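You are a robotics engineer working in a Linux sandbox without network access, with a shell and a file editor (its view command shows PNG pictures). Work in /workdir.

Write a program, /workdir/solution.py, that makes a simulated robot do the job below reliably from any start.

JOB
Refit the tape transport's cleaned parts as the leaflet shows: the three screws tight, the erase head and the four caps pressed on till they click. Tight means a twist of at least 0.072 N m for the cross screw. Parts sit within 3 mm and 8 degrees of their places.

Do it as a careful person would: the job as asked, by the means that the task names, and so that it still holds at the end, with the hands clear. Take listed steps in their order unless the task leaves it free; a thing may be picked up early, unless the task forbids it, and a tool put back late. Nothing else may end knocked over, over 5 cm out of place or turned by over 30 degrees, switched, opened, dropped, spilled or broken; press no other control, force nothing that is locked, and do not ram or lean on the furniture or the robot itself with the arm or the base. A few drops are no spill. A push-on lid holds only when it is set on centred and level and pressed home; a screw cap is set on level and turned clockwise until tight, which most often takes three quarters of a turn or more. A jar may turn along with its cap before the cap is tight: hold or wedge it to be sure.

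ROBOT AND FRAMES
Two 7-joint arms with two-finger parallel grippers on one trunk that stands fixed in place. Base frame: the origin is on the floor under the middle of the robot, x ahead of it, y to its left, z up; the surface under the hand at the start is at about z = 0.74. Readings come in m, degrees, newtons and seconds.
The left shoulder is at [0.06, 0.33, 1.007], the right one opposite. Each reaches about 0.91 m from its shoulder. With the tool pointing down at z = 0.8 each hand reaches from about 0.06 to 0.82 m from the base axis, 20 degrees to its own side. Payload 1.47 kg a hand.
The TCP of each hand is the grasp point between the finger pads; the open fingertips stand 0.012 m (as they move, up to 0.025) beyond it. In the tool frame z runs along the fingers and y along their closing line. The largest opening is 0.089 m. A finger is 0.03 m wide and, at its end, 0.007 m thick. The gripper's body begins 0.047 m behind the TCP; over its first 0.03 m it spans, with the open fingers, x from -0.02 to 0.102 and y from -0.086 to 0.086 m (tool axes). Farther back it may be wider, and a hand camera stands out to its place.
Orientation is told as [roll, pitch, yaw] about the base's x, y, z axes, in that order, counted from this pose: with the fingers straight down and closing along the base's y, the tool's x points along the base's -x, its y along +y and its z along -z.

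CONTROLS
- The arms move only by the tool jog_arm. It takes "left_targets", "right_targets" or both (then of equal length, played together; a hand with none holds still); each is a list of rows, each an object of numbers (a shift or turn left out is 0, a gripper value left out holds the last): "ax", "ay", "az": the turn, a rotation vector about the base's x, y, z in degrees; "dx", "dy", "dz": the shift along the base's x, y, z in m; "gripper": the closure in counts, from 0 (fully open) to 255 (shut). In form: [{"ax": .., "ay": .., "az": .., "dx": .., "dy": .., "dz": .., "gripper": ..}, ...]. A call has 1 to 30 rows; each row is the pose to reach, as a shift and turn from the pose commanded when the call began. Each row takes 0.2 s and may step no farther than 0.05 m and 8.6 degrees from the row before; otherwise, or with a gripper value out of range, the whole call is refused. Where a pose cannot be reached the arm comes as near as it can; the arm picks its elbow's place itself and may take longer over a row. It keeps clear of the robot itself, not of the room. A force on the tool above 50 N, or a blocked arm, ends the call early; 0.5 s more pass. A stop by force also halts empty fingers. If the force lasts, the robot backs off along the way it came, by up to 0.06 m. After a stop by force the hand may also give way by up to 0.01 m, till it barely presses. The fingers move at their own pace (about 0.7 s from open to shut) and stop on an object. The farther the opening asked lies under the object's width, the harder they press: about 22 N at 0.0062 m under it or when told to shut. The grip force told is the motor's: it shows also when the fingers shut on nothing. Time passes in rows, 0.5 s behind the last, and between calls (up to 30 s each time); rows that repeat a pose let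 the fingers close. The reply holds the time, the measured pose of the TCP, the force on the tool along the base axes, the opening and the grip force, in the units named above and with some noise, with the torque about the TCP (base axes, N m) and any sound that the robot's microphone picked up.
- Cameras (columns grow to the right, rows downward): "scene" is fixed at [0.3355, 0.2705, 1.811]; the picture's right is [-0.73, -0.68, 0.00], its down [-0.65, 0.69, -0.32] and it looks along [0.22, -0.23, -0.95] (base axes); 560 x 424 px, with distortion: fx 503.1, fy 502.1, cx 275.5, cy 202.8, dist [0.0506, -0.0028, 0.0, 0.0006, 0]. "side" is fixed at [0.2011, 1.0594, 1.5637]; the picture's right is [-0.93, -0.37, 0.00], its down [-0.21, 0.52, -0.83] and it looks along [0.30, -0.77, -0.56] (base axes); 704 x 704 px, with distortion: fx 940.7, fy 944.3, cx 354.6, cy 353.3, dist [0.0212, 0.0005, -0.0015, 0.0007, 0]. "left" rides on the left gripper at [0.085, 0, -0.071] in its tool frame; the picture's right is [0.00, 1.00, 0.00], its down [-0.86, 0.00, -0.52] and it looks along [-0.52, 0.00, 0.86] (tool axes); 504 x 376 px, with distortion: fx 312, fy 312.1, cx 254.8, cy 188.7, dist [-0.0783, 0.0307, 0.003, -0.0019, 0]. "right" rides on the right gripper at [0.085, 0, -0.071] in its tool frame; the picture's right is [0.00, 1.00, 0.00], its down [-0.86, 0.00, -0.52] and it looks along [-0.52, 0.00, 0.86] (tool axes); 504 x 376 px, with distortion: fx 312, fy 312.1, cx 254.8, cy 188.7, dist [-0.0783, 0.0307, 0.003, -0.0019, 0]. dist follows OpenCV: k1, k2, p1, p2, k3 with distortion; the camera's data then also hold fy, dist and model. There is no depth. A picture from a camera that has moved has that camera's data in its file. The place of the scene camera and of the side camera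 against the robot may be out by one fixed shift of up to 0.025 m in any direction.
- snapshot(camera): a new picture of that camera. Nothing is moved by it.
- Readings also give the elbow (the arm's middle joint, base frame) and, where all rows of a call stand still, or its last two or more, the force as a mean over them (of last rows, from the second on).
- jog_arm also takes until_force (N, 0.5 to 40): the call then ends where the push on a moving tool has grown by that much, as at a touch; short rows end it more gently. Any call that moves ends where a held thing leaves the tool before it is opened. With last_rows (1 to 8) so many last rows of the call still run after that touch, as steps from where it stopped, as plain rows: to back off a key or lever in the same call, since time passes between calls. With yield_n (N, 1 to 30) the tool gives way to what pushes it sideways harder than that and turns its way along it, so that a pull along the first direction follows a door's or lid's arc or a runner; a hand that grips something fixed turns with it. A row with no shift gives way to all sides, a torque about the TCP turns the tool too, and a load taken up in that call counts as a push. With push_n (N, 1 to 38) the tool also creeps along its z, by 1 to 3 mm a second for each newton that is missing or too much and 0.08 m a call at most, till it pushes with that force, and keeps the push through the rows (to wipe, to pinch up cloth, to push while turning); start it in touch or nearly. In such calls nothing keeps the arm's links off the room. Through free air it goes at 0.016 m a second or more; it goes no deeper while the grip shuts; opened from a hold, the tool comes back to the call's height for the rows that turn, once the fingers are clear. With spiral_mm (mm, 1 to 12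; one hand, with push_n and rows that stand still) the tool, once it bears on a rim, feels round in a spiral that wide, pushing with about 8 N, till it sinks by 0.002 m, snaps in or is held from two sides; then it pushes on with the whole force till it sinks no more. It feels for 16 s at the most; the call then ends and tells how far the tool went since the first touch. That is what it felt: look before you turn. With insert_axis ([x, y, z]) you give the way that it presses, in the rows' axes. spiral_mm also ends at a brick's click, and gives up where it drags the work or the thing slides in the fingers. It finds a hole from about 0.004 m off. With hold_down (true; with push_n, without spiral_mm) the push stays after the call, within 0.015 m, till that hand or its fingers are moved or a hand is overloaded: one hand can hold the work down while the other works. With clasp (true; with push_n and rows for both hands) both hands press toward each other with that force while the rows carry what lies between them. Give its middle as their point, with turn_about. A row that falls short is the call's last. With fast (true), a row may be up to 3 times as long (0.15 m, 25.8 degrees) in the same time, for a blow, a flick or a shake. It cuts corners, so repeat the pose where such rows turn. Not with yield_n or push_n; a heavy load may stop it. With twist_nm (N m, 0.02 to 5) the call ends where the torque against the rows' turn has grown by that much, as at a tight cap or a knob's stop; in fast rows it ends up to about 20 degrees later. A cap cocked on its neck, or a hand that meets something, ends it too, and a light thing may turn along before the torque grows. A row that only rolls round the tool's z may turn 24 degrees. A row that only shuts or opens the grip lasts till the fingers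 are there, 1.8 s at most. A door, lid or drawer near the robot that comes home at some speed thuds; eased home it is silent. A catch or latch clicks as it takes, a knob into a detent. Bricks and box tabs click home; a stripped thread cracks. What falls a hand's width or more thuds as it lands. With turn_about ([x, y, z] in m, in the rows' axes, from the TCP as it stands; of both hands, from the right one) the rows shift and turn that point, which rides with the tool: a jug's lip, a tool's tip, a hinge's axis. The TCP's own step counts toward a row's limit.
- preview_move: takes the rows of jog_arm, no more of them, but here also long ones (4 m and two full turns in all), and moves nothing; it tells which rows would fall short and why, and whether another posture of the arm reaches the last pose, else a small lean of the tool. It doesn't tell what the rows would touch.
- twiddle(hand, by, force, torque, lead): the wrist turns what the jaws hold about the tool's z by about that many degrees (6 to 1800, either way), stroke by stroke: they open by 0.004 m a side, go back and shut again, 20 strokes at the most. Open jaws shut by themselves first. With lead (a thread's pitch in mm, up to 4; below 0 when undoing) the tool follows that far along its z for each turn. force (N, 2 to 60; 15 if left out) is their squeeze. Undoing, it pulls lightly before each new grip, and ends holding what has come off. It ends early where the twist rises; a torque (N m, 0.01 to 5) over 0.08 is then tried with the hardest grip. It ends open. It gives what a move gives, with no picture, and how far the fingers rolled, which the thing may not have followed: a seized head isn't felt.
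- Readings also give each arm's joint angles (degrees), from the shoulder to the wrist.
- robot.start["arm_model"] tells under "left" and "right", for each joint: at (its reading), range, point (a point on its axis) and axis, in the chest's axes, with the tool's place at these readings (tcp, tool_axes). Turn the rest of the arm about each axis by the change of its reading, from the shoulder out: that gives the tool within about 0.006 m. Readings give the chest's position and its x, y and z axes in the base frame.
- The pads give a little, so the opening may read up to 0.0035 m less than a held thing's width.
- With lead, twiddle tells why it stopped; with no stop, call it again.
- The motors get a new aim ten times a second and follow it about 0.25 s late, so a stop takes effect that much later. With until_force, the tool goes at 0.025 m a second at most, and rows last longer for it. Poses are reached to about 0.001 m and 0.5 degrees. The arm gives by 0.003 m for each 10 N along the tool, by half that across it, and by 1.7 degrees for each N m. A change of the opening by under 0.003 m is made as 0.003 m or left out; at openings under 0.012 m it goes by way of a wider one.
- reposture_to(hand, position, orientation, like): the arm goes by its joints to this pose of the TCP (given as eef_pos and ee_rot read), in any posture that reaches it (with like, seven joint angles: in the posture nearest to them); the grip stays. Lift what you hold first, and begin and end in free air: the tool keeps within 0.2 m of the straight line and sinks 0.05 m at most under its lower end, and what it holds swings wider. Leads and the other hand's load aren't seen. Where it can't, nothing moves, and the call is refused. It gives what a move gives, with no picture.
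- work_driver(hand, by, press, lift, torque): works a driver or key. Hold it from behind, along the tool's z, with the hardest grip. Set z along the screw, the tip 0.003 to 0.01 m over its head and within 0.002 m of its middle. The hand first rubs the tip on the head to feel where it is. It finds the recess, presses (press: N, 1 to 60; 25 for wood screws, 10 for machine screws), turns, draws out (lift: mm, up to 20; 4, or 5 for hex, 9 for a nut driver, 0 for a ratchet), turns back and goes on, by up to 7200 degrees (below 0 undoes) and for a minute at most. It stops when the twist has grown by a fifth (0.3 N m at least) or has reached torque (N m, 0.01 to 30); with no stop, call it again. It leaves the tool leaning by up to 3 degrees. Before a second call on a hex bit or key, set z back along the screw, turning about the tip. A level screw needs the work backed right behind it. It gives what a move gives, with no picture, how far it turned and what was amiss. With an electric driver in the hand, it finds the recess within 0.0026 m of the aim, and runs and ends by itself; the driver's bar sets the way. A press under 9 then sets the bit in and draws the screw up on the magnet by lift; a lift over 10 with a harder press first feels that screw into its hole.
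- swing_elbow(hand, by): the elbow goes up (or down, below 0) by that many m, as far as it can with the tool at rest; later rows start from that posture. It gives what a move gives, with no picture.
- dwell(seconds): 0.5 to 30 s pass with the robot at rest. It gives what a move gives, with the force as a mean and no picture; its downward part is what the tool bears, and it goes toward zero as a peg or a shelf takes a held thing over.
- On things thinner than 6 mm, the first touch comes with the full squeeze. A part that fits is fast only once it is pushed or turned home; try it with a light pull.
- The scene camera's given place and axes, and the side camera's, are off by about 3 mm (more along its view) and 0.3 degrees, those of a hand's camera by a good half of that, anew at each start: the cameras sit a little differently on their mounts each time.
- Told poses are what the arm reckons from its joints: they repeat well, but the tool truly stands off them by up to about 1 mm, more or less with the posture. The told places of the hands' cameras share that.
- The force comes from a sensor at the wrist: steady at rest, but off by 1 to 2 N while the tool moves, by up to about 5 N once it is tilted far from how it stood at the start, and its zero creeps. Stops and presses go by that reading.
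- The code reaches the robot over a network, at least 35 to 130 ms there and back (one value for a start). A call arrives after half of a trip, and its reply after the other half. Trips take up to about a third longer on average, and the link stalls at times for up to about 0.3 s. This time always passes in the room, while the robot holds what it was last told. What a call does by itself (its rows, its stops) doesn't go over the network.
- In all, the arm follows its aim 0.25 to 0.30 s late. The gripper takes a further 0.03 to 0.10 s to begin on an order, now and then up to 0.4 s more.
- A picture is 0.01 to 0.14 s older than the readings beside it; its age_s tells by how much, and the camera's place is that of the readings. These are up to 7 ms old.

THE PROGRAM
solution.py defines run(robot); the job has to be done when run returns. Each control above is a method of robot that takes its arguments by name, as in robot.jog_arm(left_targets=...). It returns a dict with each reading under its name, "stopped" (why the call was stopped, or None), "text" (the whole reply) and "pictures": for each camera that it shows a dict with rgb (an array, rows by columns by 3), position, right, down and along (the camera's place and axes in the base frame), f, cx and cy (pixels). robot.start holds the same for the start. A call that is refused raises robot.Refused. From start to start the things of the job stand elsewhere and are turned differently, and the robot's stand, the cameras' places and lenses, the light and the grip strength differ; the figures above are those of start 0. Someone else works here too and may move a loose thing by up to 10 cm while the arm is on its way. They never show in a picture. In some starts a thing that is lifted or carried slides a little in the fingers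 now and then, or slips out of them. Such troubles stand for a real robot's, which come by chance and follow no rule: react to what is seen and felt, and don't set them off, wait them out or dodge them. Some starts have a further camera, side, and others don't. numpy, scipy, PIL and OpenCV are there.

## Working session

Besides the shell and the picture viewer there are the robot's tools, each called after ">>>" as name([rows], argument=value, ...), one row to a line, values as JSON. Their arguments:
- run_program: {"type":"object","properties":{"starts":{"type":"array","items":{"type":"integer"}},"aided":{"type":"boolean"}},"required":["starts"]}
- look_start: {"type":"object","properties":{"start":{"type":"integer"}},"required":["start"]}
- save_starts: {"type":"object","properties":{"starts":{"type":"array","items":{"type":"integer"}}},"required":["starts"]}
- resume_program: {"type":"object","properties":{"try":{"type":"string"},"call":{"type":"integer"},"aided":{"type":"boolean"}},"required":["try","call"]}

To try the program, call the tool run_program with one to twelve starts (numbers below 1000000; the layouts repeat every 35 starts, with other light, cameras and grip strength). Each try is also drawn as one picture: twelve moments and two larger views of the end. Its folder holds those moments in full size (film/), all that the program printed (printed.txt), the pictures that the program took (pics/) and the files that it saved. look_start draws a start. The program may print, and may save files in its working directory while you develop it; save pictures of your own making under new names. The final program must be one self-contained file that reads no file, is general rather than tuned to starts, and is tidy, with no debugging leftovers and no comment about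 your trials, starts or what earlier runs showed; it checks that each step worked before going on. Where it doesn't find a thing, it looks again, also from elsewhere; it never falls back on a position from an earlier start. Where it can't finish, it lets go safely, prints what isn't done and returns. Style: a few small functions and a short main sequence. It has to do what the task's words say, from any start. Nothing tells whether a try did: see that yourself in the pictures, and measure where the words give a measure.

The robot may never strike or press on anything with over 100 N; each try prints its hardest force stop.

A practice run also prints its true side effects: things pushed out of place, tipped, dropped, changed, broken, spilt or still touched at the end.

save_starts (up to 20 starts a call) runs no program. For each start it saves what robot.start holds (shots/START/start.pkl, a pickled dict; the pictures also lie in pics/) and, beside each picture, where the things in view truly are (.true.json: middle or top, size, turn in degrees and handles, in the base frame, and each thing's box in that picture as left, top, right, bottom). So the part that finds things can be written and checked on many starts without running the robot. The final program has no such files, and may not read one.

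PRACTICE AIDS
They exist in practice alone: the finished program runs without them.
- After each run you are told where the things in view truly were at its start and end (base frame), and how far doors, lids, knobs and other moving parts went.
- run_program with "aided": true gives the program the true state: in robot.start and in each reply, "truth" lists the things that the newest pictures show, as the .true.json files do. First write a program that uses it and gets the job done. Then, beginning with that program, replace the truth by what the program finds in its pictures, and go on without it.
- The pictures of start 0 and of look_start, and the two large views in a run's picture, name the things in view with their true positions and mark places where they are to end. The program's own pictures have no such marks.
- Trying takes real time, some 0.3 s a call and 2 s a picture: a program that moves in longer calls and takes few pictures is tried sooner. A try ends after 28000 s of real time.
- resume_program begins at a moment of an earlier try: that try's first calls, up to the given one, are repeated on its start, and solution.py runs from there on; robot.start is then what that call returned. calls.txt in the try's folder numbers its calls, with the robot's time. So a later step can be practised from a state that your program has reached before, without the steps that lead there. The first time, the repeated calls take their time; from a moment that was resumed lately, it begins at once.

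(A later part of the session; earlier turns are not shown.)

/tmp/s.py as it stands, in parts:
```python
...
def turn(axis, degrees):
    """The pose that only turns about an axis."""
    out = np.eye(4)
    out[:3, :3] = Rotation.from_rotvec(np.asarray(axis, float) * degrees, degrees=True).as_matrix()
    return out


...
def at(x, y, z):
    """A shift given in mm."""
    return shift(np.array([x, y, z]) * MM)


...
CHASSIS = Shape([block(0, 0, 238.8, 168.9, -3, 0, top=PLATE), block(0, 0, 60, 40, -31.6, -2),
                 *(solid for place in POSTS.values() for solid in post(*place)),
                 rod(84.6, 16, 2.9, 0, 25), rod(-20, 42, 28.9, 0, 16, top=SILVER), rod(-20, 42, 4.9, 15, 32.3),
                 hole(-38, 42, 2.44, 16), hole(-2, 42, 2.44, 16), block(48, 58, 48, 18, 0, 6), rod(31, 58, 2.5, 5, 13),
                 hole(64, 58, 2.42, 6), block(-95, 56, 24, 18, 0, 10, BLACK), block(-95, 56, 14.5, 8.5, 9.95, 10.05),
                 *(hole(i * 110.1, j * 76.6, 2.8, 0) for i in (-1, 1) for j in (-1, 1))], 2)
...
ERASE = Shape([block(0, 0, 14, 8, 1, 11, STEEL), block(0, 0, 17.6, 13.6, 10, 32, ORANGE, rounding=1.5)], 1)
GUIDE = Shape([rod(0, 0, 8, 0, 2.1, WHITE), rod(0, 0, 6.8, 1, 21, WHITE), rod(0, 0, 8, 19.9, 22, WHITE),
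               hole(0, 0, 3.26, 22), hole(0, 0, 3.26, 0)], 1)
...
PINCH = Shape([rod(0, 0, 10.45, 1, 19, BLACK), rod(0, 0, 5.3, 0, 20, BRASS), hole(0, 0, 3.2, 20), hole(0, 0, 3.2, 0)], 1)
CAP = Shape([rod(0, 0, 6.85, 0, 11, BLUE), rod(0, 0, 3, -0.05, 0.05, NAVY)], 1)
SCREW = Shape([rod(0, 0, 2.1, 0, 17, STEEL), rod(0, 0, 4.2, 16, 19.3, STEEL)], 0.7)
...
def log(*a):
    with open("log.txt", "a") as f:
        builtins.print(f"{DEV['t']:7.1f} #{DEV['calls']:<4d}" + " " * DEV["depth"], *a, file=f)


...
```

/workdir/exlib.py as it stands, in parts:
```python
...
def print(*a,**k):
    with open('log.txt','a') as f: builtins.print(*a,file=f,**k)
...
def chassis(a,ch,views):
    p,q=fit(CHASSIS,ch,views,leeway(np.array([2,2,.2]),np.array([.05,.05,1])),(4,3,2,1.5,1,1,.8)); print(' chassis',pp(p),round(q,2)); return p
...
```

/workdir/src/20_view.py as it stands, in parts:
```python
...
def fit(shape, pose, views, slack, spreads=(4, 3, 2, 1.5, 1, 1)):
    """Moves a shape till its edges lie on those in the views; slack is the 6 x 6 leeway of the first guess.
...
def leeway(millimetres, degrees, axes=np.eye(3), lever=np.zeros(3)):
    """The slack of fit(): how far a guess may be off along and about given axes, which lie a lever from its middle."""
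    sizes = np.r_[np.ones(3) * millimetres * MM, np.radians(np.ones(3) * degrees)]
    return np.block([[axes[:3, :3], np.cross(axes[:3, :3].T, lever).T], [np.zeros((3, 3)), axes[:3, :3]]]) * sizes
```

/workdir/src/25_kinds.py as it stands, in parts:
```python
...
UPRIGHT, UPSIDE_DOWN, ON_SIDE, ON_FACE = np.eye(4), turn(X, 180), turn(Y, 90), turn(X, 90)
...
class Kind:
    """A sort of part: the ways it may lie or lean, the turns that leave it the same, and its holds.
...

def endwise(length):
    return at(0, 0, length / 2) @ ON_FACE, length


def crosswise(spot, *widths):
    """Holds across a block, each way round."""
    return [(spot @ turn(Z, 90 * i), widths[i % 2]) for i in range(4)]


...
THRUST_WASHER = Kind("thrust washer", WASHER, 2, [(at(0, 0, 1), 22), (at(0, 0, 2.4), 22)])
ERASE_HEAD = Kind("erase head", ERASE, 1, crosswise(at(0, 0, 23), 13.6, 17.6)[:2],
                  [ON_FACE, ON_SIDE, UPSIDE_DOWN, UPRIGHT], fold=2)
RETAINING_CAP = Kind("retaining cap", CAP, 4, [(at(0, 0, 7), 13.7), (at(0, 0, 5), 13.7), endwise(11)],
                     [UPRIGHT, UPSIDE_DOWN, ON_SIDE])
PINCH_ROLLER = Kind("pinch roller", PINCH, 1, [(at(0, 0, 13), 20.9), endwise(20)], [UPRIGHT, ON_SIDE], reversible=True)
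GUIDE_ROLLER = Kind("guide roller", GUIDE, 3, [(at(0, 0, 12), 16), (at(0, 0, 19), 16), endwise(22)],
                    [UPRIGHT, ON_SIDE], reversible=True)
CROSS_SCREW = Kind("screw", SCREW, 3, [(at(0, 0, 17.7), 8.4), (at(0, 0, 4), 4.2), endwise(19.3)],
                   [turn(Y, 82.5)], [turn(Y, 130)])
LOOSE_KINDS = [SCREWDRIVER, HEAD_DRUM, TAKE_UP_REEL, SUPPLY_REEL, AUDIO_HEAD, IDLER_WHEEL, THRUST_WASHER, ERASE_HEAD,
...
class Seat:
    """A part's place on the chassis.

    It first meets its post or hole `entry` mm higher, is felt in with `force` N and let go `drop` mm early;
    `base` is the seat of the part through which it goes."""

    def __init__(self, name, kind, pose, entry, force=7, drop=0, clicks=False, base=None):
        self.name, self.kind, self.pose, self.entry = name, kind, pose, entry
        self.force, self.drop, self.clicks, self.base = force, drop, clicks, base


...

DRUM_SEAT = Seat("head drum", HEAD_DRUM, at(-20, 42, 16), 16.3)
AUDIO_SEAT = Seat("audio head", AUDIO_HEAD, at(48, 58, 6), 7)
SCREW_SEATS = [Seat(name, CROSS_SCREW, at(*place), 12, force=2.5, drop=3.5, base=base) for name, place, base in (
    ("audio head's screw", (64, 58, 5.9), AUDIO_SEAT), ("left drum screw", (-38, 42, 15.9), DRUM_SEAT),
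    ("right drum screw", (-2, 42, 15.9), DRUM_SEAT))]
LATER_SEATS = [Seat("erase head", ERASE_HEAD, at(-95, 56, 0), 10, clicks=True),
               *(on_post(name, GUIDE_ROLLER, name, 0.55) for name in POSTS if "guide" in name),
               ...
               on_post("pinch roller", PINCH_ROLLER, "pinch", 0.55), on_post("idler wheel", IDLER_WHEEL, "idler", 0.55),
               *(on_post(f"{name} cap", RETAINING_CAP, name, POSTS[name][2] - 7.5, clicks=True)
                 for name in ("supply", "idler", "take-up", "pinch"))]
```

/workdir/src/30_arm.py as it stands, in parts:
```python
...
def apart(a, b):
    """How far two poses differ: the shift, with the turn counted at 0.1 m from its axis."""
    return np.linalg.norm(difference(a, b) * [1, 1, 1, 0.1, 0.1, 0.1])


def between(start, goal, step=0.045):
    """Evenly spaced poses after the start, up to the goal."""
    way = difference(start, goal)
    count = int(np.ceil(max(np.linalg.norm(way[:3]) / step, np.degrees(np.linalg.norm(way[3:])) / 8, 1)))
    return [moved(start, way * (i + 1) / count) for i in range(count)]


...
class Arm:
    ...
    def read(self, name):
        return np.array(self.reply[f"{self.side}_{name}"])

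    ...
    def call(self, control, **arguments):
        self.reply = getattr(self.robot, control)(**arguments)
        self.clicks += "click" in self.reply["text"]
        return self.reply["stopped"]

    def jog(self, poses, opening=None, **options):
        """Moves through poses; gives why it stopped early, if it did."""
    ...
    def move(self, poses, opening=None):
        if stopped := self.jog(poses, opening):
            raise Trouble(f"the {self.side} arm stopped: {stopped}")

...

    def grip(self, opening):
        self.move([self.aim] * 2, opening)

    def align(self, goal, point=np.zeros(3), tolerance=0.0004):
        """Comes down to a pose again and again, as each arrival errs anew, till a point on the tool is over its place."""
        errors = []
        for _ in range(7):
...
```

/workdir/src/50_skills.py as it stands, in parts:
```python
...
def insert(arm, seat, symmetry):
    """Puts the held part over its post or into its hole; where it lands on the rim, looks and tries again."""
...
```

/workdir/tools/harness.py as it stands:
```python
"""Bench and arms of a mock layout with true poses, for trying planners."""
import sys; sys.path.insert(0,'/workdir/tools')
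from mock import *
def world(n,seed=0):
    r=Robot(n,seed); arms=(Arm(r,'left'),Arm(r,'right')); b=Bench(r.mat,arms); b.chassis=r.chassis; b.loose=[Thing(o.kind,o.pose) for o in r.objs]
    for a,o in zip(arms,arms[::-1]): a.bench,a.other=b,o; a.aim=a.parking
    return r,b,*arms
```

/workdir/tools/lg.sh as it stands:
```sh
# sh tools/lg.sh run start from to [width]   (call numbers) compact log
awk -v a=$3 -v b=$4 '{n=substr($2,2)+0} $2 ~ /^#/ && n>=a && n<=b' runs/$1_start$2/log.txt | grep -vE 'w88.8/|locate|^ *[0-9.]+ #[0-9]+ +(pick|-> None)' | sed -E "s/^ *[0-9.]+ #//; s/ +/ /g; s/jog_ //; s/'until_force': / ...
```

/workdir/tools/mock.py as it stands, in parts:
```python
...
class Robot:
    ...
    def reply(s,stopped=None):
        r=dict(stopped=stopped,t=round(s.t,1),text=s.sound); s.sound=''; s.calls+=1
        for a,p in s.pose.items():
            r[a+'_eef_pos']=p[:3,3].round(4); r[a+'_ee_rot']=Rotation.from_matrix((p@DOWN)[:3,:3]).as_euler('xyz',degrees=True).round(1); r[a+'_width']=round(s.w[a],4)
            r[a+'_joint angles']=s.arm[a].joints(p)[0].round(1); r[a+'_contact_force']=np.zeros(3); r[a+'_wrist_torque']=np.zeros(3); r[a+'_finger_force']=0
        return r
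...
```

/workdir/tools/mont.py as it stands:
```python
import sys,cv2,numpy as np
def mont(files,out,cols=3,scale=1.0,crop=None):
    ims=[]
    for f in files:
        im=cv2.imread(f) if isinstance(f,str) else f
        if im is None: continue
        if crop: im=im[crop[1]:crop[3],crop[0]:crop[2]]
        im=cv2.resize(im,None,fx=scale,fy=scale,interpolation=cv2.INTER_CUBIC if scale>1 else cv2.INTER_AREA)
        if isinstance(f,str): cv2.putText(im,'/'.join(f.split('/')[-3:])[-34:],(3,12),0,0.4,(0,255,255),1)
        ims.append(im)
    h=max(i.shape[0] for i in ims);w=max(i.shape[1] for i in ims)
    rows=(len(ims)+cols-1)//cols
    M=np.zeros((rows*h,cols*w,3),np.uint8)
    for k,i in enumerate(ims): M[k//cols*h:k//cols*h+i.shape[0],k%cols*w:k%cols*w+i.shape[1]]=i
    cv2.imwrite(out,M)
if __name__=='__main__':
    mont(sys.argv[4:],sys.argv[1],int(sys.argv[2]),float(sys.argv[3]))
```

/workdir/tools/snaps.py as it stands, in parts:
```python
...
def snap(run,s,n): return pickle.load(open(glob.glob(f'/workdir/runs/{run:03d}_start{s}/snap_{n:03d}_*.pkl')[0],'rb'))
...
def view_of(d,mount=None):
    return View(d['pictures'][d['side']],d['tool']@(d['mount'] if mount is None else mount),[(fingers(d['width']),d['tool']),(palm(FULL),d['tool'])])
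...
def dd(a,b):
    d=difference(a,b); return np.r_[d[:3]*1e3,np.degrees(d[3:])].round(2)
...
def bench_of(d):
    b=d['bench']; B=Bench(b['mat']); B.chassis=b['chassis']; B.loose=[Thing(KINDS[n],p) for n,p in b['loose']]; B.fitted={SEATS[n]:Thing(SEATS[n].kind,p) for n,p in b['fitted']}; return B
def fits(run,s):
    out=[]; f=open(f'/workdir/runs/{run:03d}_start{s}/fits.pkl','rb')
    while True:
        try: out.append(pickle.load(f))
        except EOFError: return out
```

```bash
cd /workdir; sh tools/lg.sh 026 3 605 640 220; echo; sh tools/lg.sh 026 7 420 490 220; echo; sh tools/lg.sh 026 9 545 590 220; echo; sh tools/lg.sh 026 13 499 540 220
```

```text
607 . L 10 {uf5} [424,30.8,772.1] F[0.9,-0.3,-0.2] w26.8/0.1 
608 . L 6 {uf3} [424.3,31,767.4] F[1,-0.4,-0.1] w26.8/0.0 
609 . L 2 {} [424.2,31,767.4] F[1,-0.2,-0.2] w18.0/27.8 
610 insert L erase head [0,0,0,0,0,0]
613 fit erase head v[154] moved [-0.1,1.5,0.5,4.7,0.3,-0.1] agree 0.53 n159
613 fit CHASSIS v[154] moved [-0.3,0.6,0.8,0,0,0] agree 0.47 n425
616 fit erase head v[155] moved [0,0.5,0,1.9,0.1,-0.2] agree 0.47 n159
616 fit CHASSIS v[155] moved [-0.3,0,-0.1,0,0,-0.1] agree 0.47 n442
618 . L 9 {uf10.5} [538.2,39.5,827.1] F[0.3,0.2,0.5] w18.0/27.8 FORCE
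619 . L 10 {uf16.5} [538.2,39.5,827.1] F[0.1,0.1,0.4] w18.0/28.0 FORCE
621 fit erase head v[156] moved [0,-0.2,-0.1,-0.5,-0.1,0] agree 0.48 n159
621 fit CHASSIS v[156] moved [0.4,-0.2,0.2,0,0,0.1] agree 0.47 n418
624 . L 9 {uf14.0} [538.7,38.7,826.9] F[-4,1.8,10.2] w18.0/28.2 
625 . L 8 {uf20.0} [540.3,38.1,826.6] F[0.4,0.1,0.4] w18.0/27.5 FORCE
629 fit erase head v[157] moved [0,0.1,0.2,0.2,0.1,-0.1] agree 0.44 n159
629 fit CHASSIS v[157] moved [0.1,0.1,0.1,0,0,0] agree 0.48 n429
631 . L 9 {uf17.5} [539.2,40.3,823.8] F[-1.9,2.5,5.1] w18.0/27.9 
632 . L 8 {uf23.5} [539.3,39.7,817.4] F[-4.9,3.4,13.5] w18.0/28.1 heard: snap
632 !! TimeUp Traceback (most recent call last):
632 end; real 2702 cpu 271

420 . L 6 {uf3} [412.7,-9.6,767.5] F[0.7,0.4,0.2] w26.5/0.1 
421 . L 2 {} [412.7,-9.6,767.6] F[0.8,0.5,0.2] w18.1/27.3 
422 insert L erase head [0,0,0,0,0,0]
426 fit erase head v[104] moved [0.2,0.1,-0.8,0,-1.6,0] agree 0.47 n159
426 fit CHASSIS v[104] moved [0.2,-0.1,-0.2,0,0,-0.1] agree 0.46 n474
428 . L 9 {uf7.0} [699.3,-65.5,823.4] F[-0.2,1.3,3.7] w18.1/28.0 
429 . L 8 {uf13.0} [698.9,-65.4,820] F[0.9,-0.2,0.6] w18.1/28.2 FORCE
430 . L 2 {} [698.9,-65.4,820] F[1,0.1,0.2] w22.8/0.0 
431 press . erase head
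437 . R 11 {uf5} [725.6,-64.4,843.7] F[0.5,0.1,0.8] w0.0/22.0 FORCE
438 . R 21 {uf32} [728.2,-63,843.4] F[-5.3,-2.5,20.8] w0.0/22.7 
439 press . erase head
442 . R 11 {uf5} [726.7,-64.1,843.7] F[0.6,0.1,0.4] w0.0/22.2 FORCE
443 . R 21 {uf32} [729.2,-62.8,843.2] F[-5,-2.4,20.2] w0.0/23.1 
444 sight_seat . erase head
450 fit CHASSIS v[105,106] moved [0.2,0.2,0.1,0,0,0.2] agree 0.57 n1077
450 fit erase head v[105,106] moved [0.3,-0.1,4,0.1,0.2,0] agree 0.52 n298
450 -> ([719.5,-64.7,783.4,-0.2,0.1,-90],3.984,0.3888) 
450 plan . <erase head [719.5,-64.7,783.4,-0.2,0.1,-90] []> (erase head) 0.5
450 -> (R,[717.3,-64.7,824.3,-179.9,-7.3,0],<erase head [-3,0,40.8,-172.5,0,-90] []>,0.0176,0.0266,erase head) 
451 . R 2 {} [718.1,-63.9,860.1] F[0.6,0.1,-0.3] w26.5/0.1 
455 . R 10 {uf5} [717,-64.2,828.3] F[0.5,0.3,-0.2] w26.5/0.0 
456 . R 6 {uf3} [717,-64.6,823.5] F[0.6,0.2,-0.4] w26.5/0.0 
457 . R 2 {} [717,-64.8,823.6] F[0.4,-0.3,-0.1] w18.1/27.9 
458 insert R erase head [0,0,0,0,0,180]
461 fit erase head v[107] moved [-1.2,0.2,0.2,0.1,3.4,0] agree 0.49 n151
461 fit CHASSIS v[107] moved [0.1,0.1,0.2,0,0,0] agree 0.44 n448
464 fit erase head v[108] moved [-0.1,0,0,-0.2,0.2,0.2] agree 0.45 n151
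464 fit CHASSIS v[108] moved [-0.3,0.1,0.1,0,0,0] agree 0.45 n427
467 . R 9 {uf10.5} [714.5,-64.7,827.6] F[-2.1,-0.1,4.2] w18.1/27.2 
468 . R 8 {uf16.5} [714.5,-64.7,823] F[-8.2,-2.8,14.1] w18.1/28.0 
469 . R 2 {} [714.5,-64.7,823] F[0.4,0.6,-0.2] w22.8/0.1 
470 press . erase head
473 . R 11 {uf5} [725.4,-64.4,838.2] F[0.6,0.5,-0.2] w18.1/28.0 
474 . R 16 {uf32} [726.6,-63.9,835.8] F[-2.1,-0.4,11.8] w18.1/27.5 
475 press . erase head
478 . R 11 {uf5} [724.9,-64.1,838.3] F[0.9,0.5,-0.4] w18.1/27.9 
479 . R 16 {uf32} [726.9,-63.8,835.9] F[-2.3,-0.7,11.8] w18.1/27.7 
480 sight_seat . erase head
486 fit CHASSIS v[109,110] moved [0.3,-0.2,-0.2,0,0,0.1] agree 0.58 n907
486 fit erase head v[109,110] moved [-1.5,-0.1,6.8,0.1,0,0.5] agree 0.24 n298
486 !! Trouble the erase head is not on its seat 
486 recover .
487 survey .

545 . R 6 {uf3} [664.6,-464.5,774.3] F[-0.9,1,-0.5] w26.4/0.1 
546 . R 2 {} [664.6,-464.5,774.4] F[-0.8,0.9,-0.3] w18.0/28.2 
547 insert R erase head [0,0,0,0,0,0]
551 fit erase head v[109] moved [0.8,0,-0.7,0,-3.5,0] agree 0.45 n159
551 fit CHASSIS v[109] moved [-0.1,0.1,0.1,0,0,-0.2] agree 0.42 n428
554 fit erase head v[110] moved [-0.6,0.1,-0.4,0.1,1.4,-0.2] agree 0.46 n159
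554 fit CHASSIS v[110] moved [0,0.1,-0.3,0,0,0.2] agree 0.43 n441
562 . R 9 {uf10.5} [701.1,-14.5,825.1] F[-3.2,-0.8,4.9] w18.0/28.0 
563 . R 8 {uf16.5} [700.8,-14.6,820.5] F[-8.1,-3.9,14.7] w18.0/27.4 
564 . R 2 {} [700.7,-14.7,820.5] F[-1.2,0.6,0.6] w22.8/0.0 
565 press . erase head
571 . L 11 {uf5} [725.9,-17,842.5] F[0.5,0.1,1.1] w0.0/22.6 FORCE
571 !! TimeUp Traceback (most recent call last):
571 end; real 2703 cpu 152

499 . R 6 {uf3} [584.9,-392.5,777] F[0.3,-0.3,-0.6] w26.5/0.0 
500 . R 2 {} [584.9,-392.5,777] F[0.2,-0.3,-0.7] w17.9/28.4 
501 insert R erase head [0,0,0,0,0,180]
505 fit erase head v[103] moved [-0.1,0.8,-0.5,3,-0.1,-0.3] agree 0.50 n159
505 fit CHASSIS v[103] moved [0.1,-0.2,0.4,0.1,0,0] agree 0.37 n632
508 fit erase head v[104] moved [0,0.2,0,0.7,0.1,-0.2] agree 0.49 n159
508 fit CHASSIS v[104] moved [0.1,0.3,0.1,0,0,-0.1] agree 0.38 n634
515 . R 9 {uf10.5} [663.5,-250,824.1] F[-3.2,-0.9,6.2] w17.9/28.1 
516 . R 8 {uf16.5} [663.7,-250,824.1] F[0,-0.4,0.3] w17.9/27.4 FORCE
518 fit erase head v[105] moved [0,0,-0.1,0.1,0.1,-0.3] agree 0.48 n159
518 fit CHASSIS v[105] moved [0,-0.1,0,0,0,0.1] agree 0.38 n650
520 . R 9 {uf14.0} [663.6,-249.7,824.5] F[-3.1,-0.7,6.7] w17.9/28.1 
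521 . R 8 {uf20.0} [664,-250,824.3] F[-0.7,-0.3,1.8] w17.9/27.9 FORCE
524 fit erase head v[106] moved [0,0,0.1,0,0,-0.1] agree 0.49 n159
524 fit CHASSIS v[106] moved [0.4,0.1,0.1,0,0,-0.1] agree 0.39 n637
530 . R 9 {uf17.5} [663.2,-250.8,824.3] F[-3.3,-0.9,6.4] w17.9/28.1 
531 . R 8 {uf23.5} [665,-250.6,823.9] F[-9.4,-2,24.3] w17.9/28.0 
535 fit erase head v[107] moved [0,0,-0.1,-0.1,0,0] agree 0.49 n159
535 fit CHASSIS v[107] moved [-0.3,-0.1,-0.2,0,0,0.1] agree 0.38 n658
540 . R 9 {uf21.0} [663.4,-248.8,824.2] F[-2.7,-0.5,6.4] w17.9/28.3 
```

```bash
cd /workdir; cat tools/snaps.py tools/plans.py tools/rel.py tools/dev.py; grep -h -A3 "sight_seat . .*screw" runs/026_start*/log.txt | grep -E "fit screw" | cut -c1-140 | head -50
```

```text
import sys,glob,pickle
sys.path.insert(0,'/workdir/tools')
from dev import *
M=env(); globals().update({k:v for k,v in M.items() if k[0]!='_' and k not in('np','cv2','side','run')})
def snap(run,s,n): return pickle.load(open(glob.glob(f'/workdir/runs/{run:03d}_start{s}/snap_{n:03d}_*.pkl')[0],'rb'))
def nsnaps(run,s): return len(glob.glob(f'/workdir/runs/{run:03d}_start{s}/snap_*.pkl'))
def view_of(d,mount=None):
    return View(d['pictures'][d['side']],d['tool']@(d['mount'] if mount is None else mount),[(fingers(d['width']),d['tool']),(palm(FULL),d['tool'])])
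def told(d):
    p=d['pictures'][d['side']]; P=shift(p['position']); P[:3,:3]=np.array([p['right'],p['down'],p['along']]).T; return P
def dd(a,b):
    d=difference(a,b); return np.r_[d[:3]*1e3,np.degrees(d[3:])].round(2)
KINDS={k.name:k for k in LOOSE_KINDS}; SEATS={s.name:s for s in [DRUM_SEAT,AUDIO_SEAT,*SCREW_SEATS,*LATER_SEATS]}
def bench_of(d):
    b=d['bench']; B=Bench(b['mat']); B.chassis=b['chassis']; B.loose=[Thing(KINDS[n],p) for n,p in b['loose']]; B.fitted={SEATS[n]:Thing(SEATS[n].kind,p) for n,p in b['fitted']}; return B
def fits(run,s):
    out=[]; f=open(f'/workdir/runs/{run:03d}_start{s}/fits.pkl','rb')
    while True:
        try: out.append(pickle.load(f))
        except EOFError: return out
import sys; sys.path.insert(0,'/workdir/tools')
from harness import *
pick_=sys.argv[2].split(',') if len(sys.argv)>2 else ['']
for n in (map(int,sys.argv[1].split(',')) if ':' not in sys.argv[1] else range(*map(int,sys.argv[1].split(':')))):
    r,b,L,R=world(n); t0=time.time(); w,way=choose_worker(b); out=[]
    for part in list(itertools.compress(b.loose, crowded_parts(b, way[None])[0])):
        try: m=plan(b,part,Room(b, part).resting_places(part.kind, part.middle, taken=[(CHASSIS, shift(k * way) @ b.chassis) for k in (0.5, 1)]),0); part.pose=m.stop; out.append('aside '+part.kind.name)
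        except Trouble as e: out.append(f'aside FAIL {e}')
    b.chassis=shift(way)@b.chassis
    for seat in [DRUM_SEAT,AUDIO_SEAT,*SCREW_SEATS,*LATER_SEATS]:
        part=next(t for t in b.loose if t.kind is seat.kind); s=''
        try:
          if any(k in seat.name for k in pick_):
            for k in range(5):
                goals=[seat]; kind=seat.kind; flip=(part.pose @ kind.turns)[:, 2, 2].max() < -0.9
                if flip: goals=Room(b, part).resting_places(kind, part.middle, [turn(Y, slant) @ turn(Z, yaw) for slant in (97.5, 112.5) for yaw in (0, 90)[:1 + (kind.fold < 3)]])
                arm,tool,held,width,opening,stop,sym=plan(b,part,goals,0); arm.other.aim=arm.other.parking
                arm.route(raised(tool,36),opening); arm.aim=raised(tool,36); arm.held=held; b.loose.remove(part); S=isinstance(stop,Seat)
                end=(b.home(stop) if S else stop)@sym@inverse(held.pose); goal=raised(end,seat.entry+9 if S else 14)
                s+=f' {arm.side[0]}{angle(tool[:3,2],-Z):.0f}>{angle(end[:3,2],-Z):.0f}'+'s'*(S and stop is not seat)+'f'*bool(flip)+'n'*bool(opening-width<.008)+'e'*bool(abs(held.pose[1,2])>.9)
                if stop is not seat:
                    P=kind.levelled(end@held.pose)
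                    if abs(P[2,2])<.5 and kind is not CROSS_SCREW: P=laid(kind.shape,turn(Y,90)@turn(Z,90*(abs(P[2,1])>.5)),np.array([[*apply(P,kind.shape.middle)[:2],swing(X,P[:3,2]*[1,1,0],Z),0,0]]),b.bare)[0]
                    part=Thing(kind,P)
                try: arm.route(goal,width)
                finally: b.loose.append(part); arm.held=None
                arm.aim=goal
                if stop is seat: break
            else: s+=' FAIL loop'
        except Trouble as e:
            s+=f' FAIL({e})'; room=Room(b,part); s+=f" start {room.holding(seat.kind,part.pose,OPEN_BY).min((1,2)).round(1)} end {room.holding(seat.kind,raised(b.home(seat),seat.drop),RELEASE_BY).min((1,2)).round(1)}"
        b.loose.remove(part); b.fitted[seat]=Thing(seat.kind,seat.pose)
        if s and (len(pick_[0]) or 'FAIL' in s or len(s)>9 or max(map(int,s[2:].rstrip('sfne').split('>')))>30): out.append(seat.name.replace(' ','')[:7]+s)
    print(n,w.side[0],(way[:2]*1e3).round(),f'{time.time()-t0:.0f}s','; '.join(out),flush=True)
import json,glob,numpy as np
def things(n):
    out={}
    for f in glob.glob(f'/workdir/shots/{n}/pics/*.true.json'):
        for t in json.load(open(f))['things']: out[(t['name'],tuple(t['centre']))]=t
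    return list(out.values())
if __name__=='__main__':
    R={}
    for n in range(35):
        T=things(n); w=sorted([t['centre'] for t in T if 'washer' in t['name']],key=lambda c:c[1]); c=[t for t in T if 'chassis' in t['name']][0]
        a=np.radians(c['yaw']); Rm=np.array([[np.cos(a),-np.sin(a)],[np.sin(a),np.cos(a)]]); H=np.array([[-.038,.042],[-.002,.042],[.064,.058]])@Rm.T+c['centre'][:2]
        d=[np.linalg.norm(H-[.06,.33*s],axis=1).max() for s in(1,-1)]
        print(n,c['centre'][:2],c['yaw'],[(round(x[0]-c['centre'][0],3),round(x[1]-c['centre'][1],3),x[2]) for x in w],np.round(d,3))
        for t in T: R.setdefault(t['name'],[]).append(np.array(t['centre'])-c['centre'])
    for k,v in R.items(): v=np.array(v); print(k,len(v),v.min(0).round(3),v.max(0).round(3))
import sys,glob,os; sys.path.insert(0,'/workdir/tools')
from ld import load,bgr,ortho,grid
from mont import mont
def use(*names):
    g={}
    for n in names: exec(compile(open(f'/workdir/src/{n}.py').read(),n,'exec'),g)
    return g
import numpy as np,cv2
np.set_printoptions(suppress=True,linewidth=200,precision=4)
def overlay(g,view,items,scale=4,box=None,gamma=.7,pad=14,size=None):
    pts=[]
    for shape,pose in items:
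        i=shape.edges_seen(g['apply'](g['inverse'](pose),view.eye)); P=g['apply'](pose,shape.edge_points[i]); P=P[view.shows(P)]; pts.append(view.project(P))
    allp=np.vstack(pts)
    if box is None:
        if len(allp)==0: box=(0,0,504,376)
        else: box=(max(0,int(allp[:,0].min())-pad),max(0,int(allp[:,1].min())-pad),int(allp[:,0].max())+pad,int(allp[:,1].max())+pad)
    im=(255*(view.image[box[1]:box[3],box[0]:box[2],::-1]/255)**gamma).astype(np.uint8)
    if size: scale=size/max(im.shape[:2])
    im=cv2.resize(im,None,fx=scale,fy=scale,interpolation=cv2.INTER_CUBIC)
    for k,uv in enumerate(pts):
        for u,v in (uv-box[:2]+.5)*scale-.5: cv2.circle(im,(int(u*16),int(v*16)),12,[(255,0,255),(0,255,0),(255,255,0)][k%3],-1,cv2.LINE_AA,4)
    return im
def toolpose(g,r,side):
    a,b,c=r[side+'_ee_rot']; return g['shift'](r[side+'_eef_pos'])@g['turn'](g['Z'],c)@g['turn'](g['Y'],b)@g['turn'](g['X'],a)@g['turn'](g['Y'],180)
def env():
    g={}
    for n in sorted(glob.glob('/workdir/src/*.py')): exec(compile(open(n).read(),n,'exec'),g)
    from scipy.spatial.transform import Rotation as Ro
    g['pp']=lambda p:(p[:3,3]*1e3).round(1).tolist()+Ro.from_matrix(p[:3,:3]).as_euler('xyz',degrees=True).round(1).tolist()
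    return g
def view(g,p,*screens):
    r=p['r']; return g['View'](p,r['tool']@r['mount'],[(g['fingers'](r['width']),r['tool']),*screens])
def side(g,p,point,w=.02,h=.016,res=.00005,gamma=.7):
    "picture projected on the upright plane through a point that faces the camera"
    v=view(g,p); q=dict(p,position=v.eye,right=v.pose[:3,0],down=v.pose[:3,1],along=v.pose[:3,2])
    u=g['unit'](np.cross(point-v.eye,[0,0,1])); return grid(ortho(q,point,u,(0,0,1),w,h,res,gamma),w,h,res,.001)
  213.7 #132    fit screw v[27, 28] moved [0.3, -0.0, 5.6, 0.6, 1.5, 0.2] agree 0.48 n138
  467.2 #279    fit screw v[62, 63] moved [0.0, -0.0, 0.6, -0.6, 1.5, -0.3] agree 0.53 n140
  828.5 #509    fit screw v[98, 99] moved [0.3, 0.6, -1.1, 1.8, 0.0, 0.0] agree 0.51 n140
  255.3 #172    fit screw v[34, 35] moved [0.2, -0.3, -0.2, -1.4, -1.6, 0.0] agree 0.56 n138
  330.2 #197    fit screw v[43, 44] moved [-0.3, 0.2, -0.9, 1.2, 0.6, 0.1] agree 0.51 n138
  407.7 #241    fit screw v[50, 51] moved [-0.1, -0.1, -2.0, -0.4, 1.5, -0.0] agree 0.46 n138
  438.0 #263    fit screw v[53, 54] moved [0.0, -0.5, -0.9, -1.0, -0.5, -0.1] agree 0.42 n138
  803.1 #489    fit screw v[99, 100] moved [0.2, 0.2, 0.7, -0.2, -0.1, 0.0] agree 0.40 n136
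  446.7 #260    fit screw v[59, 60] moved [-0.4, 0.2, -0.3, -0.4, 1.8, -0.1] agree 0.46 n136
  492.3 #287    fit screw v[62, 63] moved [0.2, -0.6, -0.4, -2.5, -0.2, 0.0] agree 0.52 n136
  341.4 #193    fit screw v[43, 44] moved [-0.4, -0.3, -0.8, -0.8, 2.3, 0.2] agree 0.55 n136
  449.2 #256    fit screw v[52, 53] moved [0.4, -0.3, 0.5, -1.6, 0.8, 0.4] agree 0.52 n140
  799.7 #448    fit screw v[101, 102] moved [0.2, -0.5, -0.4, -2.1, -1.1, 0.3] agree 0.48 n136
  223.7 #132    fit screw v[27, 28] moved [-0.4, 0.5, -1.7, 0.3, 1.1, -0.0] agree 0.53 n138
  407.6 #242    fit screw v[48, 49] moved [-0.3, 0.3, -1.9, -0.7, 1.1, 0.1] agree 0.55 n138
  503.5 #300    fit screw v[57, 58] moved [0.2, -0.6, 0.2, -2.2, -0.4, -0.1] agree 0.47 n136
  296.6 #170    fit screw v[32, 33] moved [-0.5, 0.4, -2.0, -0.5, 0.7, -0.2] agree 0.49 n136
  672.1 #386    fit screw v[76, 77] moved [0.5, 0.1, -1.1, -0.3, -4.3, 0.0] agree 0.37 n136
  721.3 #418    fit screw v[83, 84] moved [-0.3, -0.2, -0.1, -1.2, 2.5, -0.1] agree 0.49 n136
  240.1 #130    fit screw v[27, 28] moved [-0.1, -0.0, -0.6, 1.8, 0.9, 0.0] agree 0.51 n140
  318.6 #175    fit screw v[34, 35] moved [-0.2, 0.3, -1.1, 0.4, 1.0, -0.0] agree 0.43 n138
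  474.4 #284    fit screw v[54, 55] moved [0.1, -0.8, -0.8, -2.1, -0.2, -0.1] agree 0.47 n136
  777.2 #465    fit screw v[88, 89] moved [0.0, 0.2, 0.8, -0.1, 2.1, 0.0] agree 0.49 n138
  897.9 #535    fit screw v[105, 106] moved [-0.0, 0.1, -0.0, -0.5, 0.3, -0.1] agree 0.47 n138
```

```bash
cd /workdir; cat > /tmp/t1.py <<'E'
import sys,re; sys.path.insert(0,'/workdir/tools')
from snaps import *
res={0:[],1:[]}
for s in (0,1,12,13,3,4,5,6,7,9):
    L=open(f'/workdir/runs/026_start{s}/log.txt').read().split('\n'); F=fits(26,s)
    for i,l in enumerate(L):
        m=re.search(r'sight_seat \. (.*?) *$',l)
        if not m or m.group(1) not in SEATS: continue
        seat=SEATS[m.group(1)]
        if not (seat in SCREW_SEATS or seat in (DRUM_SEAT,AUDIO_SEAT)): continue
        ll=[x for x in L[i:i+6] if 'fit CHASSIS' in x]
        if not ll: continue
        ns=eval(re.search(r'v(\[.*?\])',ll[0]).group(1)); ds=[snap(26,s,n) for n in ns]
        b=bench_of(ds[0]); b.chassis=[f for f in F if f[0]=='CHASSIS' and f[1]==ns][0][3]
        for t in ([seat] if seat.base else [x for x in SCREW_SEATS if x.base is seat and x not in b.fitted]):
            if t.base not in b.fitted: continue
            views=[view_of(d) for d in ds]
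            for v in views: v.screens+=[(p.shape,b.chassis@p.pose) for o,p in b.fitted.items() if o is not t]
            home=b.home(t)
            pose,a=fit(SCREW,home,views,leeway((.6,.6,.6),(2,2,1)),(2,1.5,1,1,.8))
            res[int(t is seat)].append((s,ns[0],round(a.mean(),2),*dd(home,pose)[:3]))
for k in res:
    print(k); print(np.array(res[k]).T)
E
python /tmp/t1.py
```

```text
0
[[ 0.    0.    0.    1.    1.    1.   12.   12.   12.   13.   13.   13.    3.    3.    3.    4.    4.    4.    5.    5.    5.    6.    6.    6.    6.    6.    7.    7.    7.    9.    9.    9.  ]
 [17.   17.   22.   17.   17.   45.   17.   17.   22.   31.   31.   36.   31.   31.   36.   31.   31.   36.   17.   17.   22.   17.   17.   20.   20.   25.   17.   17.   22.   17.   17.   24.  ]
 [ 0.23  0.18  0.2   0.15  0.13  0.16  0.15  0.16  0.2   0.15  0.21  0.21  0.23  0.19  0.17  0.22  0.19  0.2   0.2   0.27  0.18  0.13  0.17  0.16  0.22  0.21  0.16  0.2   0.19  0.16  0.17  0.17]
 [ 0.06  0.01 -0.11 -0.05 -0.22 -0.08  0.18  0.06 -0.42 -0.25  0.28  0.03 -0.05 -0.15 -0.28 -0.19  0.29  0.07 -0.23  0.43  0.27 -0.33  0.15 -0.06  0.39  0.52 -0.36  0.01 -0.04 -0.03 -0.12  0.04]
 [-0.19  0.33  0.18  0.05 -0.31 -0.11 -0.3   0.1   0.05  0.06  0.16 -0.02  0.05 -0.21  0.01 -0.16  0.26 -0.33  0.11  0.04 -0.34  0.06  0.09 -0.18 -0.07 -0.41  0.14 -0.04  0.36  0.13  0.35 -0.09]
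 [-0.12 -0.08 -0.13 -0.03 -0.12  0.02 -0.32  0.07  0.21 -0.05 -0.28 -0.04 -0.2   0.12  0.04  0.02  0.33  0.19 -0.04  0.11  0.25  0.2   0.35 -0.04 -0.17 -0.01 -0.05 -0.01 -0.07 -0.19 -0.04  0.11]]
1
[[  0.     0.     1.    12.    13.    13.    13.    13.     3.     3.     4.     4.     4.     5.     5.     5.     6.     6.     6.     7.     7.     9.     9.     9.  ]
 [ 27.    62.    98.    34.    43.    50.    53.    99.    59.    62.    43.    52.   101.    27.    48.    57.    32.    76.    83.    27.    34.    54.    88.   105.  ]
 [  0.5    0.53   0.48   0.54   0.5    0.43   0.43   0.4    0.45   0.52   0.49   0.5    0.48   0.47   0.48   0.46   0.48   0.41   0.47   0.5    0.43   0.45   0.48   0.47]
 [ -0.01   0.09  -0.1    0.11  -0.16   0.1    0.13   0.17  -0.11   0.23   0.02   0.56   0.19  -0.22  -0.26   0.14  -0.37   0.04   0.33  -0.02   0.05  -0.17   0.02   0.22]
 [ -0.38  -0.03   0.09   0.08   0.41   0.05  -0.28   0.1    0.12  -0.21  -0.07  -0.19  -0.15   0.12   0.11  -0.35  -0.19   0.3    0.08  -0.12   0.29  -0.59   0.13   0.22]
 [ -0.     0.15  -0.24  -0.8   -0.41   0.03   0.01   0.27   0.13  -0.26  -0.94  -0.08   0.49  -0.61  -0.53   0.11  -0.49  -0.54  -0.02  -0.31   0.15  -0.34   0.26  -0.  ]]
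```

```bash
cd /workdir; awk '$2>=466 && $2<=476' runs/026_start7/moves.txt | cut -c1-200; cat tools/harness.py
```

```text
861.8 466 r jog_arm 3 [714.9, -64.8, 831.8, -179.5, -11.2, 0.1] [26.4, 47.7, -4.9, 72.7, -0.4, 49.3, 23.5] [0.6, 0.5, 0.0] 0.0181 2275
864.3 467 r jog_arm 9 [714.5, -64.7, 827.6, -179.5, -11.2, 0.1] [26.4, 48.0, -4.9, 72.9, -0.4, 48.7, 23.5] [-2.1, -0.1, 4.2] 0.0181 2292
866.6 468 r jog_arm 8 [714.5, -64.7, 823.0, -179.5, -11.3, 0.1] [26.4, 48.4, -4.9, 73.0, -0.5, 48.1, 23.6] [-8.2, -2.8, 14.1] 0.0181 2309
868.7 469 r jog_arm 2 [714.5, -64.7, 823.0, -179.5, -11.2, 0.1] [26.3, 48.4, -4.9, 73.0, -0.4, 48.2, 23.6] [0.4, 0.6, -0.2] 0.0228 2321
870.0 470 r jog_arm 3 [714.9, -64.8, 836.3, -179.5, -11.2, 0.1] [26.3, 47.4, -4.9, 72.5, -0.5, 49.7, 23.5] [0.4, 0.2, -0.1] 0.0228 2323
871.9 471 r jog_arm 5 [724.9, -64.5, 874.8, -179.9, -14.9, -0.1] [27.3, 44.5, -6.1, 72.2, -2.0, 49.7, 24.6] [0.7, 0.6, -0.2] 0.0181 2333
873.1 472 r jog_arm 3 [724.8, -64.7, 855.7, -179.9, -14.8, -0.1] [27.2, 45.8, -6.0, 73.2, -2.0, 47.5, 24.8] [0.6, 0.3, 0.0] 0.0181 2341
876.0 473 r jog_arm 11 [725.4, -64.4, 838.2, -179.9, -14.8, -0.1] [27.2, 47.2, -6.0, 73.8, -2.0, 45.5, 25.0] [0.6, 0.5, -0.2] 0.0181 2359
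879.9 474 r jog_arm 16 [726.6, -63.9, 835.8, -179.8, -15.4, -0.2] [27.3, 47.4, -6.1, 74.1, -2.2, 44.5, 25.2] [-2.1, -0.4, 11.8] 0.0181 2384
881.2 475 r jog_arm 3 [725.1, -64.6, 847.8, -179.9, -14.8, -0.1] [27.2, 46.4, -5.9, 73.5, -2.1, 46.6, 24.9] [0.6, 0.2, -0.2] 0.0181 2394
882.9 476 r jog_arm 4 [724.9, -64.5, 875.0, -179.9, -14.8, -0.1] [27.2, 44.5, -5.9, 72.2, -2.1, 49.8, 24.7] [0.2, 0.3, -0.2] 0.0181 2404
"""Bench and arms of a mock layout with true poses, for trying planners."""
import sys; sys.path.insert(0,'/workdir/tools')
from mock import *
def world(n,seed=0):
    r=Robot(n,seed); arms=(Arm(r,'left'),Arm(r,'right')); b=Bench(r.mat,arms); b.chassis=r.chassis; b.loose=[Thing(o.kind,o.pose) for o in r.objs]
    for a,o in zip(arms,arms[::-1]): a.bench,a.other=b,o; a.aim=a.parking
    return r,b,*arms
```

```bash
cd /workdir; cp -r src /tmp/src_r1; python - <<'E'
import re
def sub(f,a,b,n=1):
    s=open(f).read(); assert s.count(a)>=1,(f,a); assert n!=1 or s.count(a)==1,(f,a,s.count(a)); open(f,'w').write(s.replace(a,b))
K='src/25_kinds.py'
sub(K,'''def endwise(length):
    return at(0, 0, length / 2) @ ON_FACE, length
''','''def endwise(length):
    """Holds by the two ends, either way round."""
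    return [(at(0, 0, length / 2) @ turn(X, angle), length) for angle in (90, -90)]
''')
sub(K,'''ERASE_HEAD = Kind("erase head", ERASE, 1, crosswise(at(0, 0, 23), 13.6, 17.6)[:2],
                  [ON_FACE, ON_SIDE, UPSIDE_DOWN, UPRIGHT], fold=2)
RETAINING_CAP = Kind("retaining cap", CAP, 4, [(at(0, 0, 7), 13.7), (at(0, 0, 5), 13.7), endwise(11)],
                     [UPRIGHT, UPSIDE_DOWN, ON_SIDE])
PINCH_ROLLER = Kind("pinch roller", PINCH, 1, [(at(0, 0, 13), 20.9), endwise(20)], [UPRIGHT, ON_SIDE], reversible=True)
GUIDE_ROLLER = Kind("guide roller", GUIDE, 3, [(at(0, 0, 12), 16), (at(0, 0, 19), 16), endwise(22)],
                    [UPRIGHT, ON_SIDE], reversible=True)
CROSS_SCREW = Kind("screw", SCREW, 3, [(at(0, 0, 17.7), 8.4), (at(0, 0, 4), 4.2), endwise(19.3)],
''','''ERASE_HEAD = Kind("erase head", ERASE, 1, [(at(0, 0, 23) @ turn(Z, yaw) @ at(x, 0, 0), width) for x in (0, 4.5, -4.5)
                                           for yaw, width in ((0, 13.6), (90, 17.6))],
                  [ON_FACE, ON_SIDE, UPSIDE_DOWN, UPRIGHT], fold=2)
RETAINING_CAP = Kind("retaining cap", CAP, 4, [(at(0, 0, 7), 13.7), (at(0, 0, 5), 13.7), *endwise(11)],
                     [UPRIGHT, UPSIDE_DOWN, ON_SIDE])
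PINCH_ROLLER = Kind("pinch roller", PINCH, 1, [(at(0, 0, 13), 20.9), endwise(20)[0]], [UPRIGHT, ON_SIDE], reversible=True)
GUIDE_ROLLER = Kind("guide roller", GUIDE, 3, [(at(0, 0, 12), 16), (at(0, 0, 19), 16), endwise(22)[0]],
                    [UPRIGHT, ON_SIDE], reversible=True)
CROSS_SCREW = Kind("screw", SCREW, 3, [(at(0, 0, 17.7), 8.4), (at(0, 0, 4), 4.2), *endwise(19.3)],
''')
sub(K,'for angle in (90, -90)]','for way in (90, -90)]'); sub(K,'turn(X, angle), length)','turn(X, way), length)')
sub(K,'''    It first meets its post or hole `entry` mm higher, is felt in with `force` N and let go `drop` mm early;
    `base` is the seat of the part through which it goes."""

    def __init__(self, name, kind, pose, entry, force=7, drop=0, clicks=False, base=None):
        self.name, self.kind, self.pose, self.entry = name, kind, pose, entry
''','''    The part first meets its post or hole `entry` mm higher and finds it from `play` mm aside; it is felt in with
    `force` N and let go `drop` mm early. `base` is the seat of the part through which it goes."""

    def __init__(self, name, kind, pose, entry, play=1.2, force=6, drop=0, clicks=False, base=None):
        self.name, self.kind, self.pose, self.entry, self.play = name, kind, pose, entry, play
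''')
sub(K,'at(-20, 42, 16), 16.3)','at(-20, 42, 16), 16.3, 0.7)')
sub(K,'at(48, 58, 6), 7)','at(48, 58, 6), 7, 0.5, force=4)')
sub(K,'at(*place), 12, force=2.5,','at(*place), 12, 0.6, force=2.5,')
sub(K,'at(-95, 56, 0), 10, clicks=True)','at(-95, 56, 0), 10, 0.6, force=9, drop=-2, clicks=True)')
sub(K,'POSTS[name][2] - 7.5, clicks=True)','POSTS[name][2] - 7.5, force=9, drop=-2, clicks=True)')

A='src/30_arm.py'
sub(A,'''        self.clicks += "click" in self.reply["text"]
''','''        self.clicks += any(sound in self.reply["text"].partition("heard:")[2] for sound in ("click", "snap"))
''')
sub(A,'''        if stopped := self.jog(poses, opening):
            raise''','''        stopped = self.jog(poses, opening)
        if stopped and not self.reply["stopped"] and apart(self.pose, poses[-1]) < 0.03:
            stopped = self.jog(between(self.aim, poses[-1]) + [poses[-1]], opening)
        if stopped:
            raise''')
sub(A,'''    def grip(self, opening):
        self.move([self.aim] * 2, opening)
''','''    def grip(self, opening):
        """Sets the fingers, after taking off any load under which the arm has given way."""
        if apart(self.pose, self.aim) > 0.002:
            self.move([self.pose] * 2)
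        self.move([self.aim] * 2, opening)
''')
E
cat > /tmp/new_skills.py <<'E'
E
python tools/plans.py 0:35 screw,erase,cap > /tmp/plans_a.txt 2>&1 &
sleep 240; grep -c . /tmp/plans_a.txt; grep -o "^[0-9]* \|[a-zA-Z']* *[lr0-9>sfne ]*FAIL[^;]*" /tmp/plans_a.txt | tr '\n' ' ' | fold -w 250
```

```text
17
0  1  2  3  4  5  6  7  8  9  10  11  12  13  14  15  16  
```

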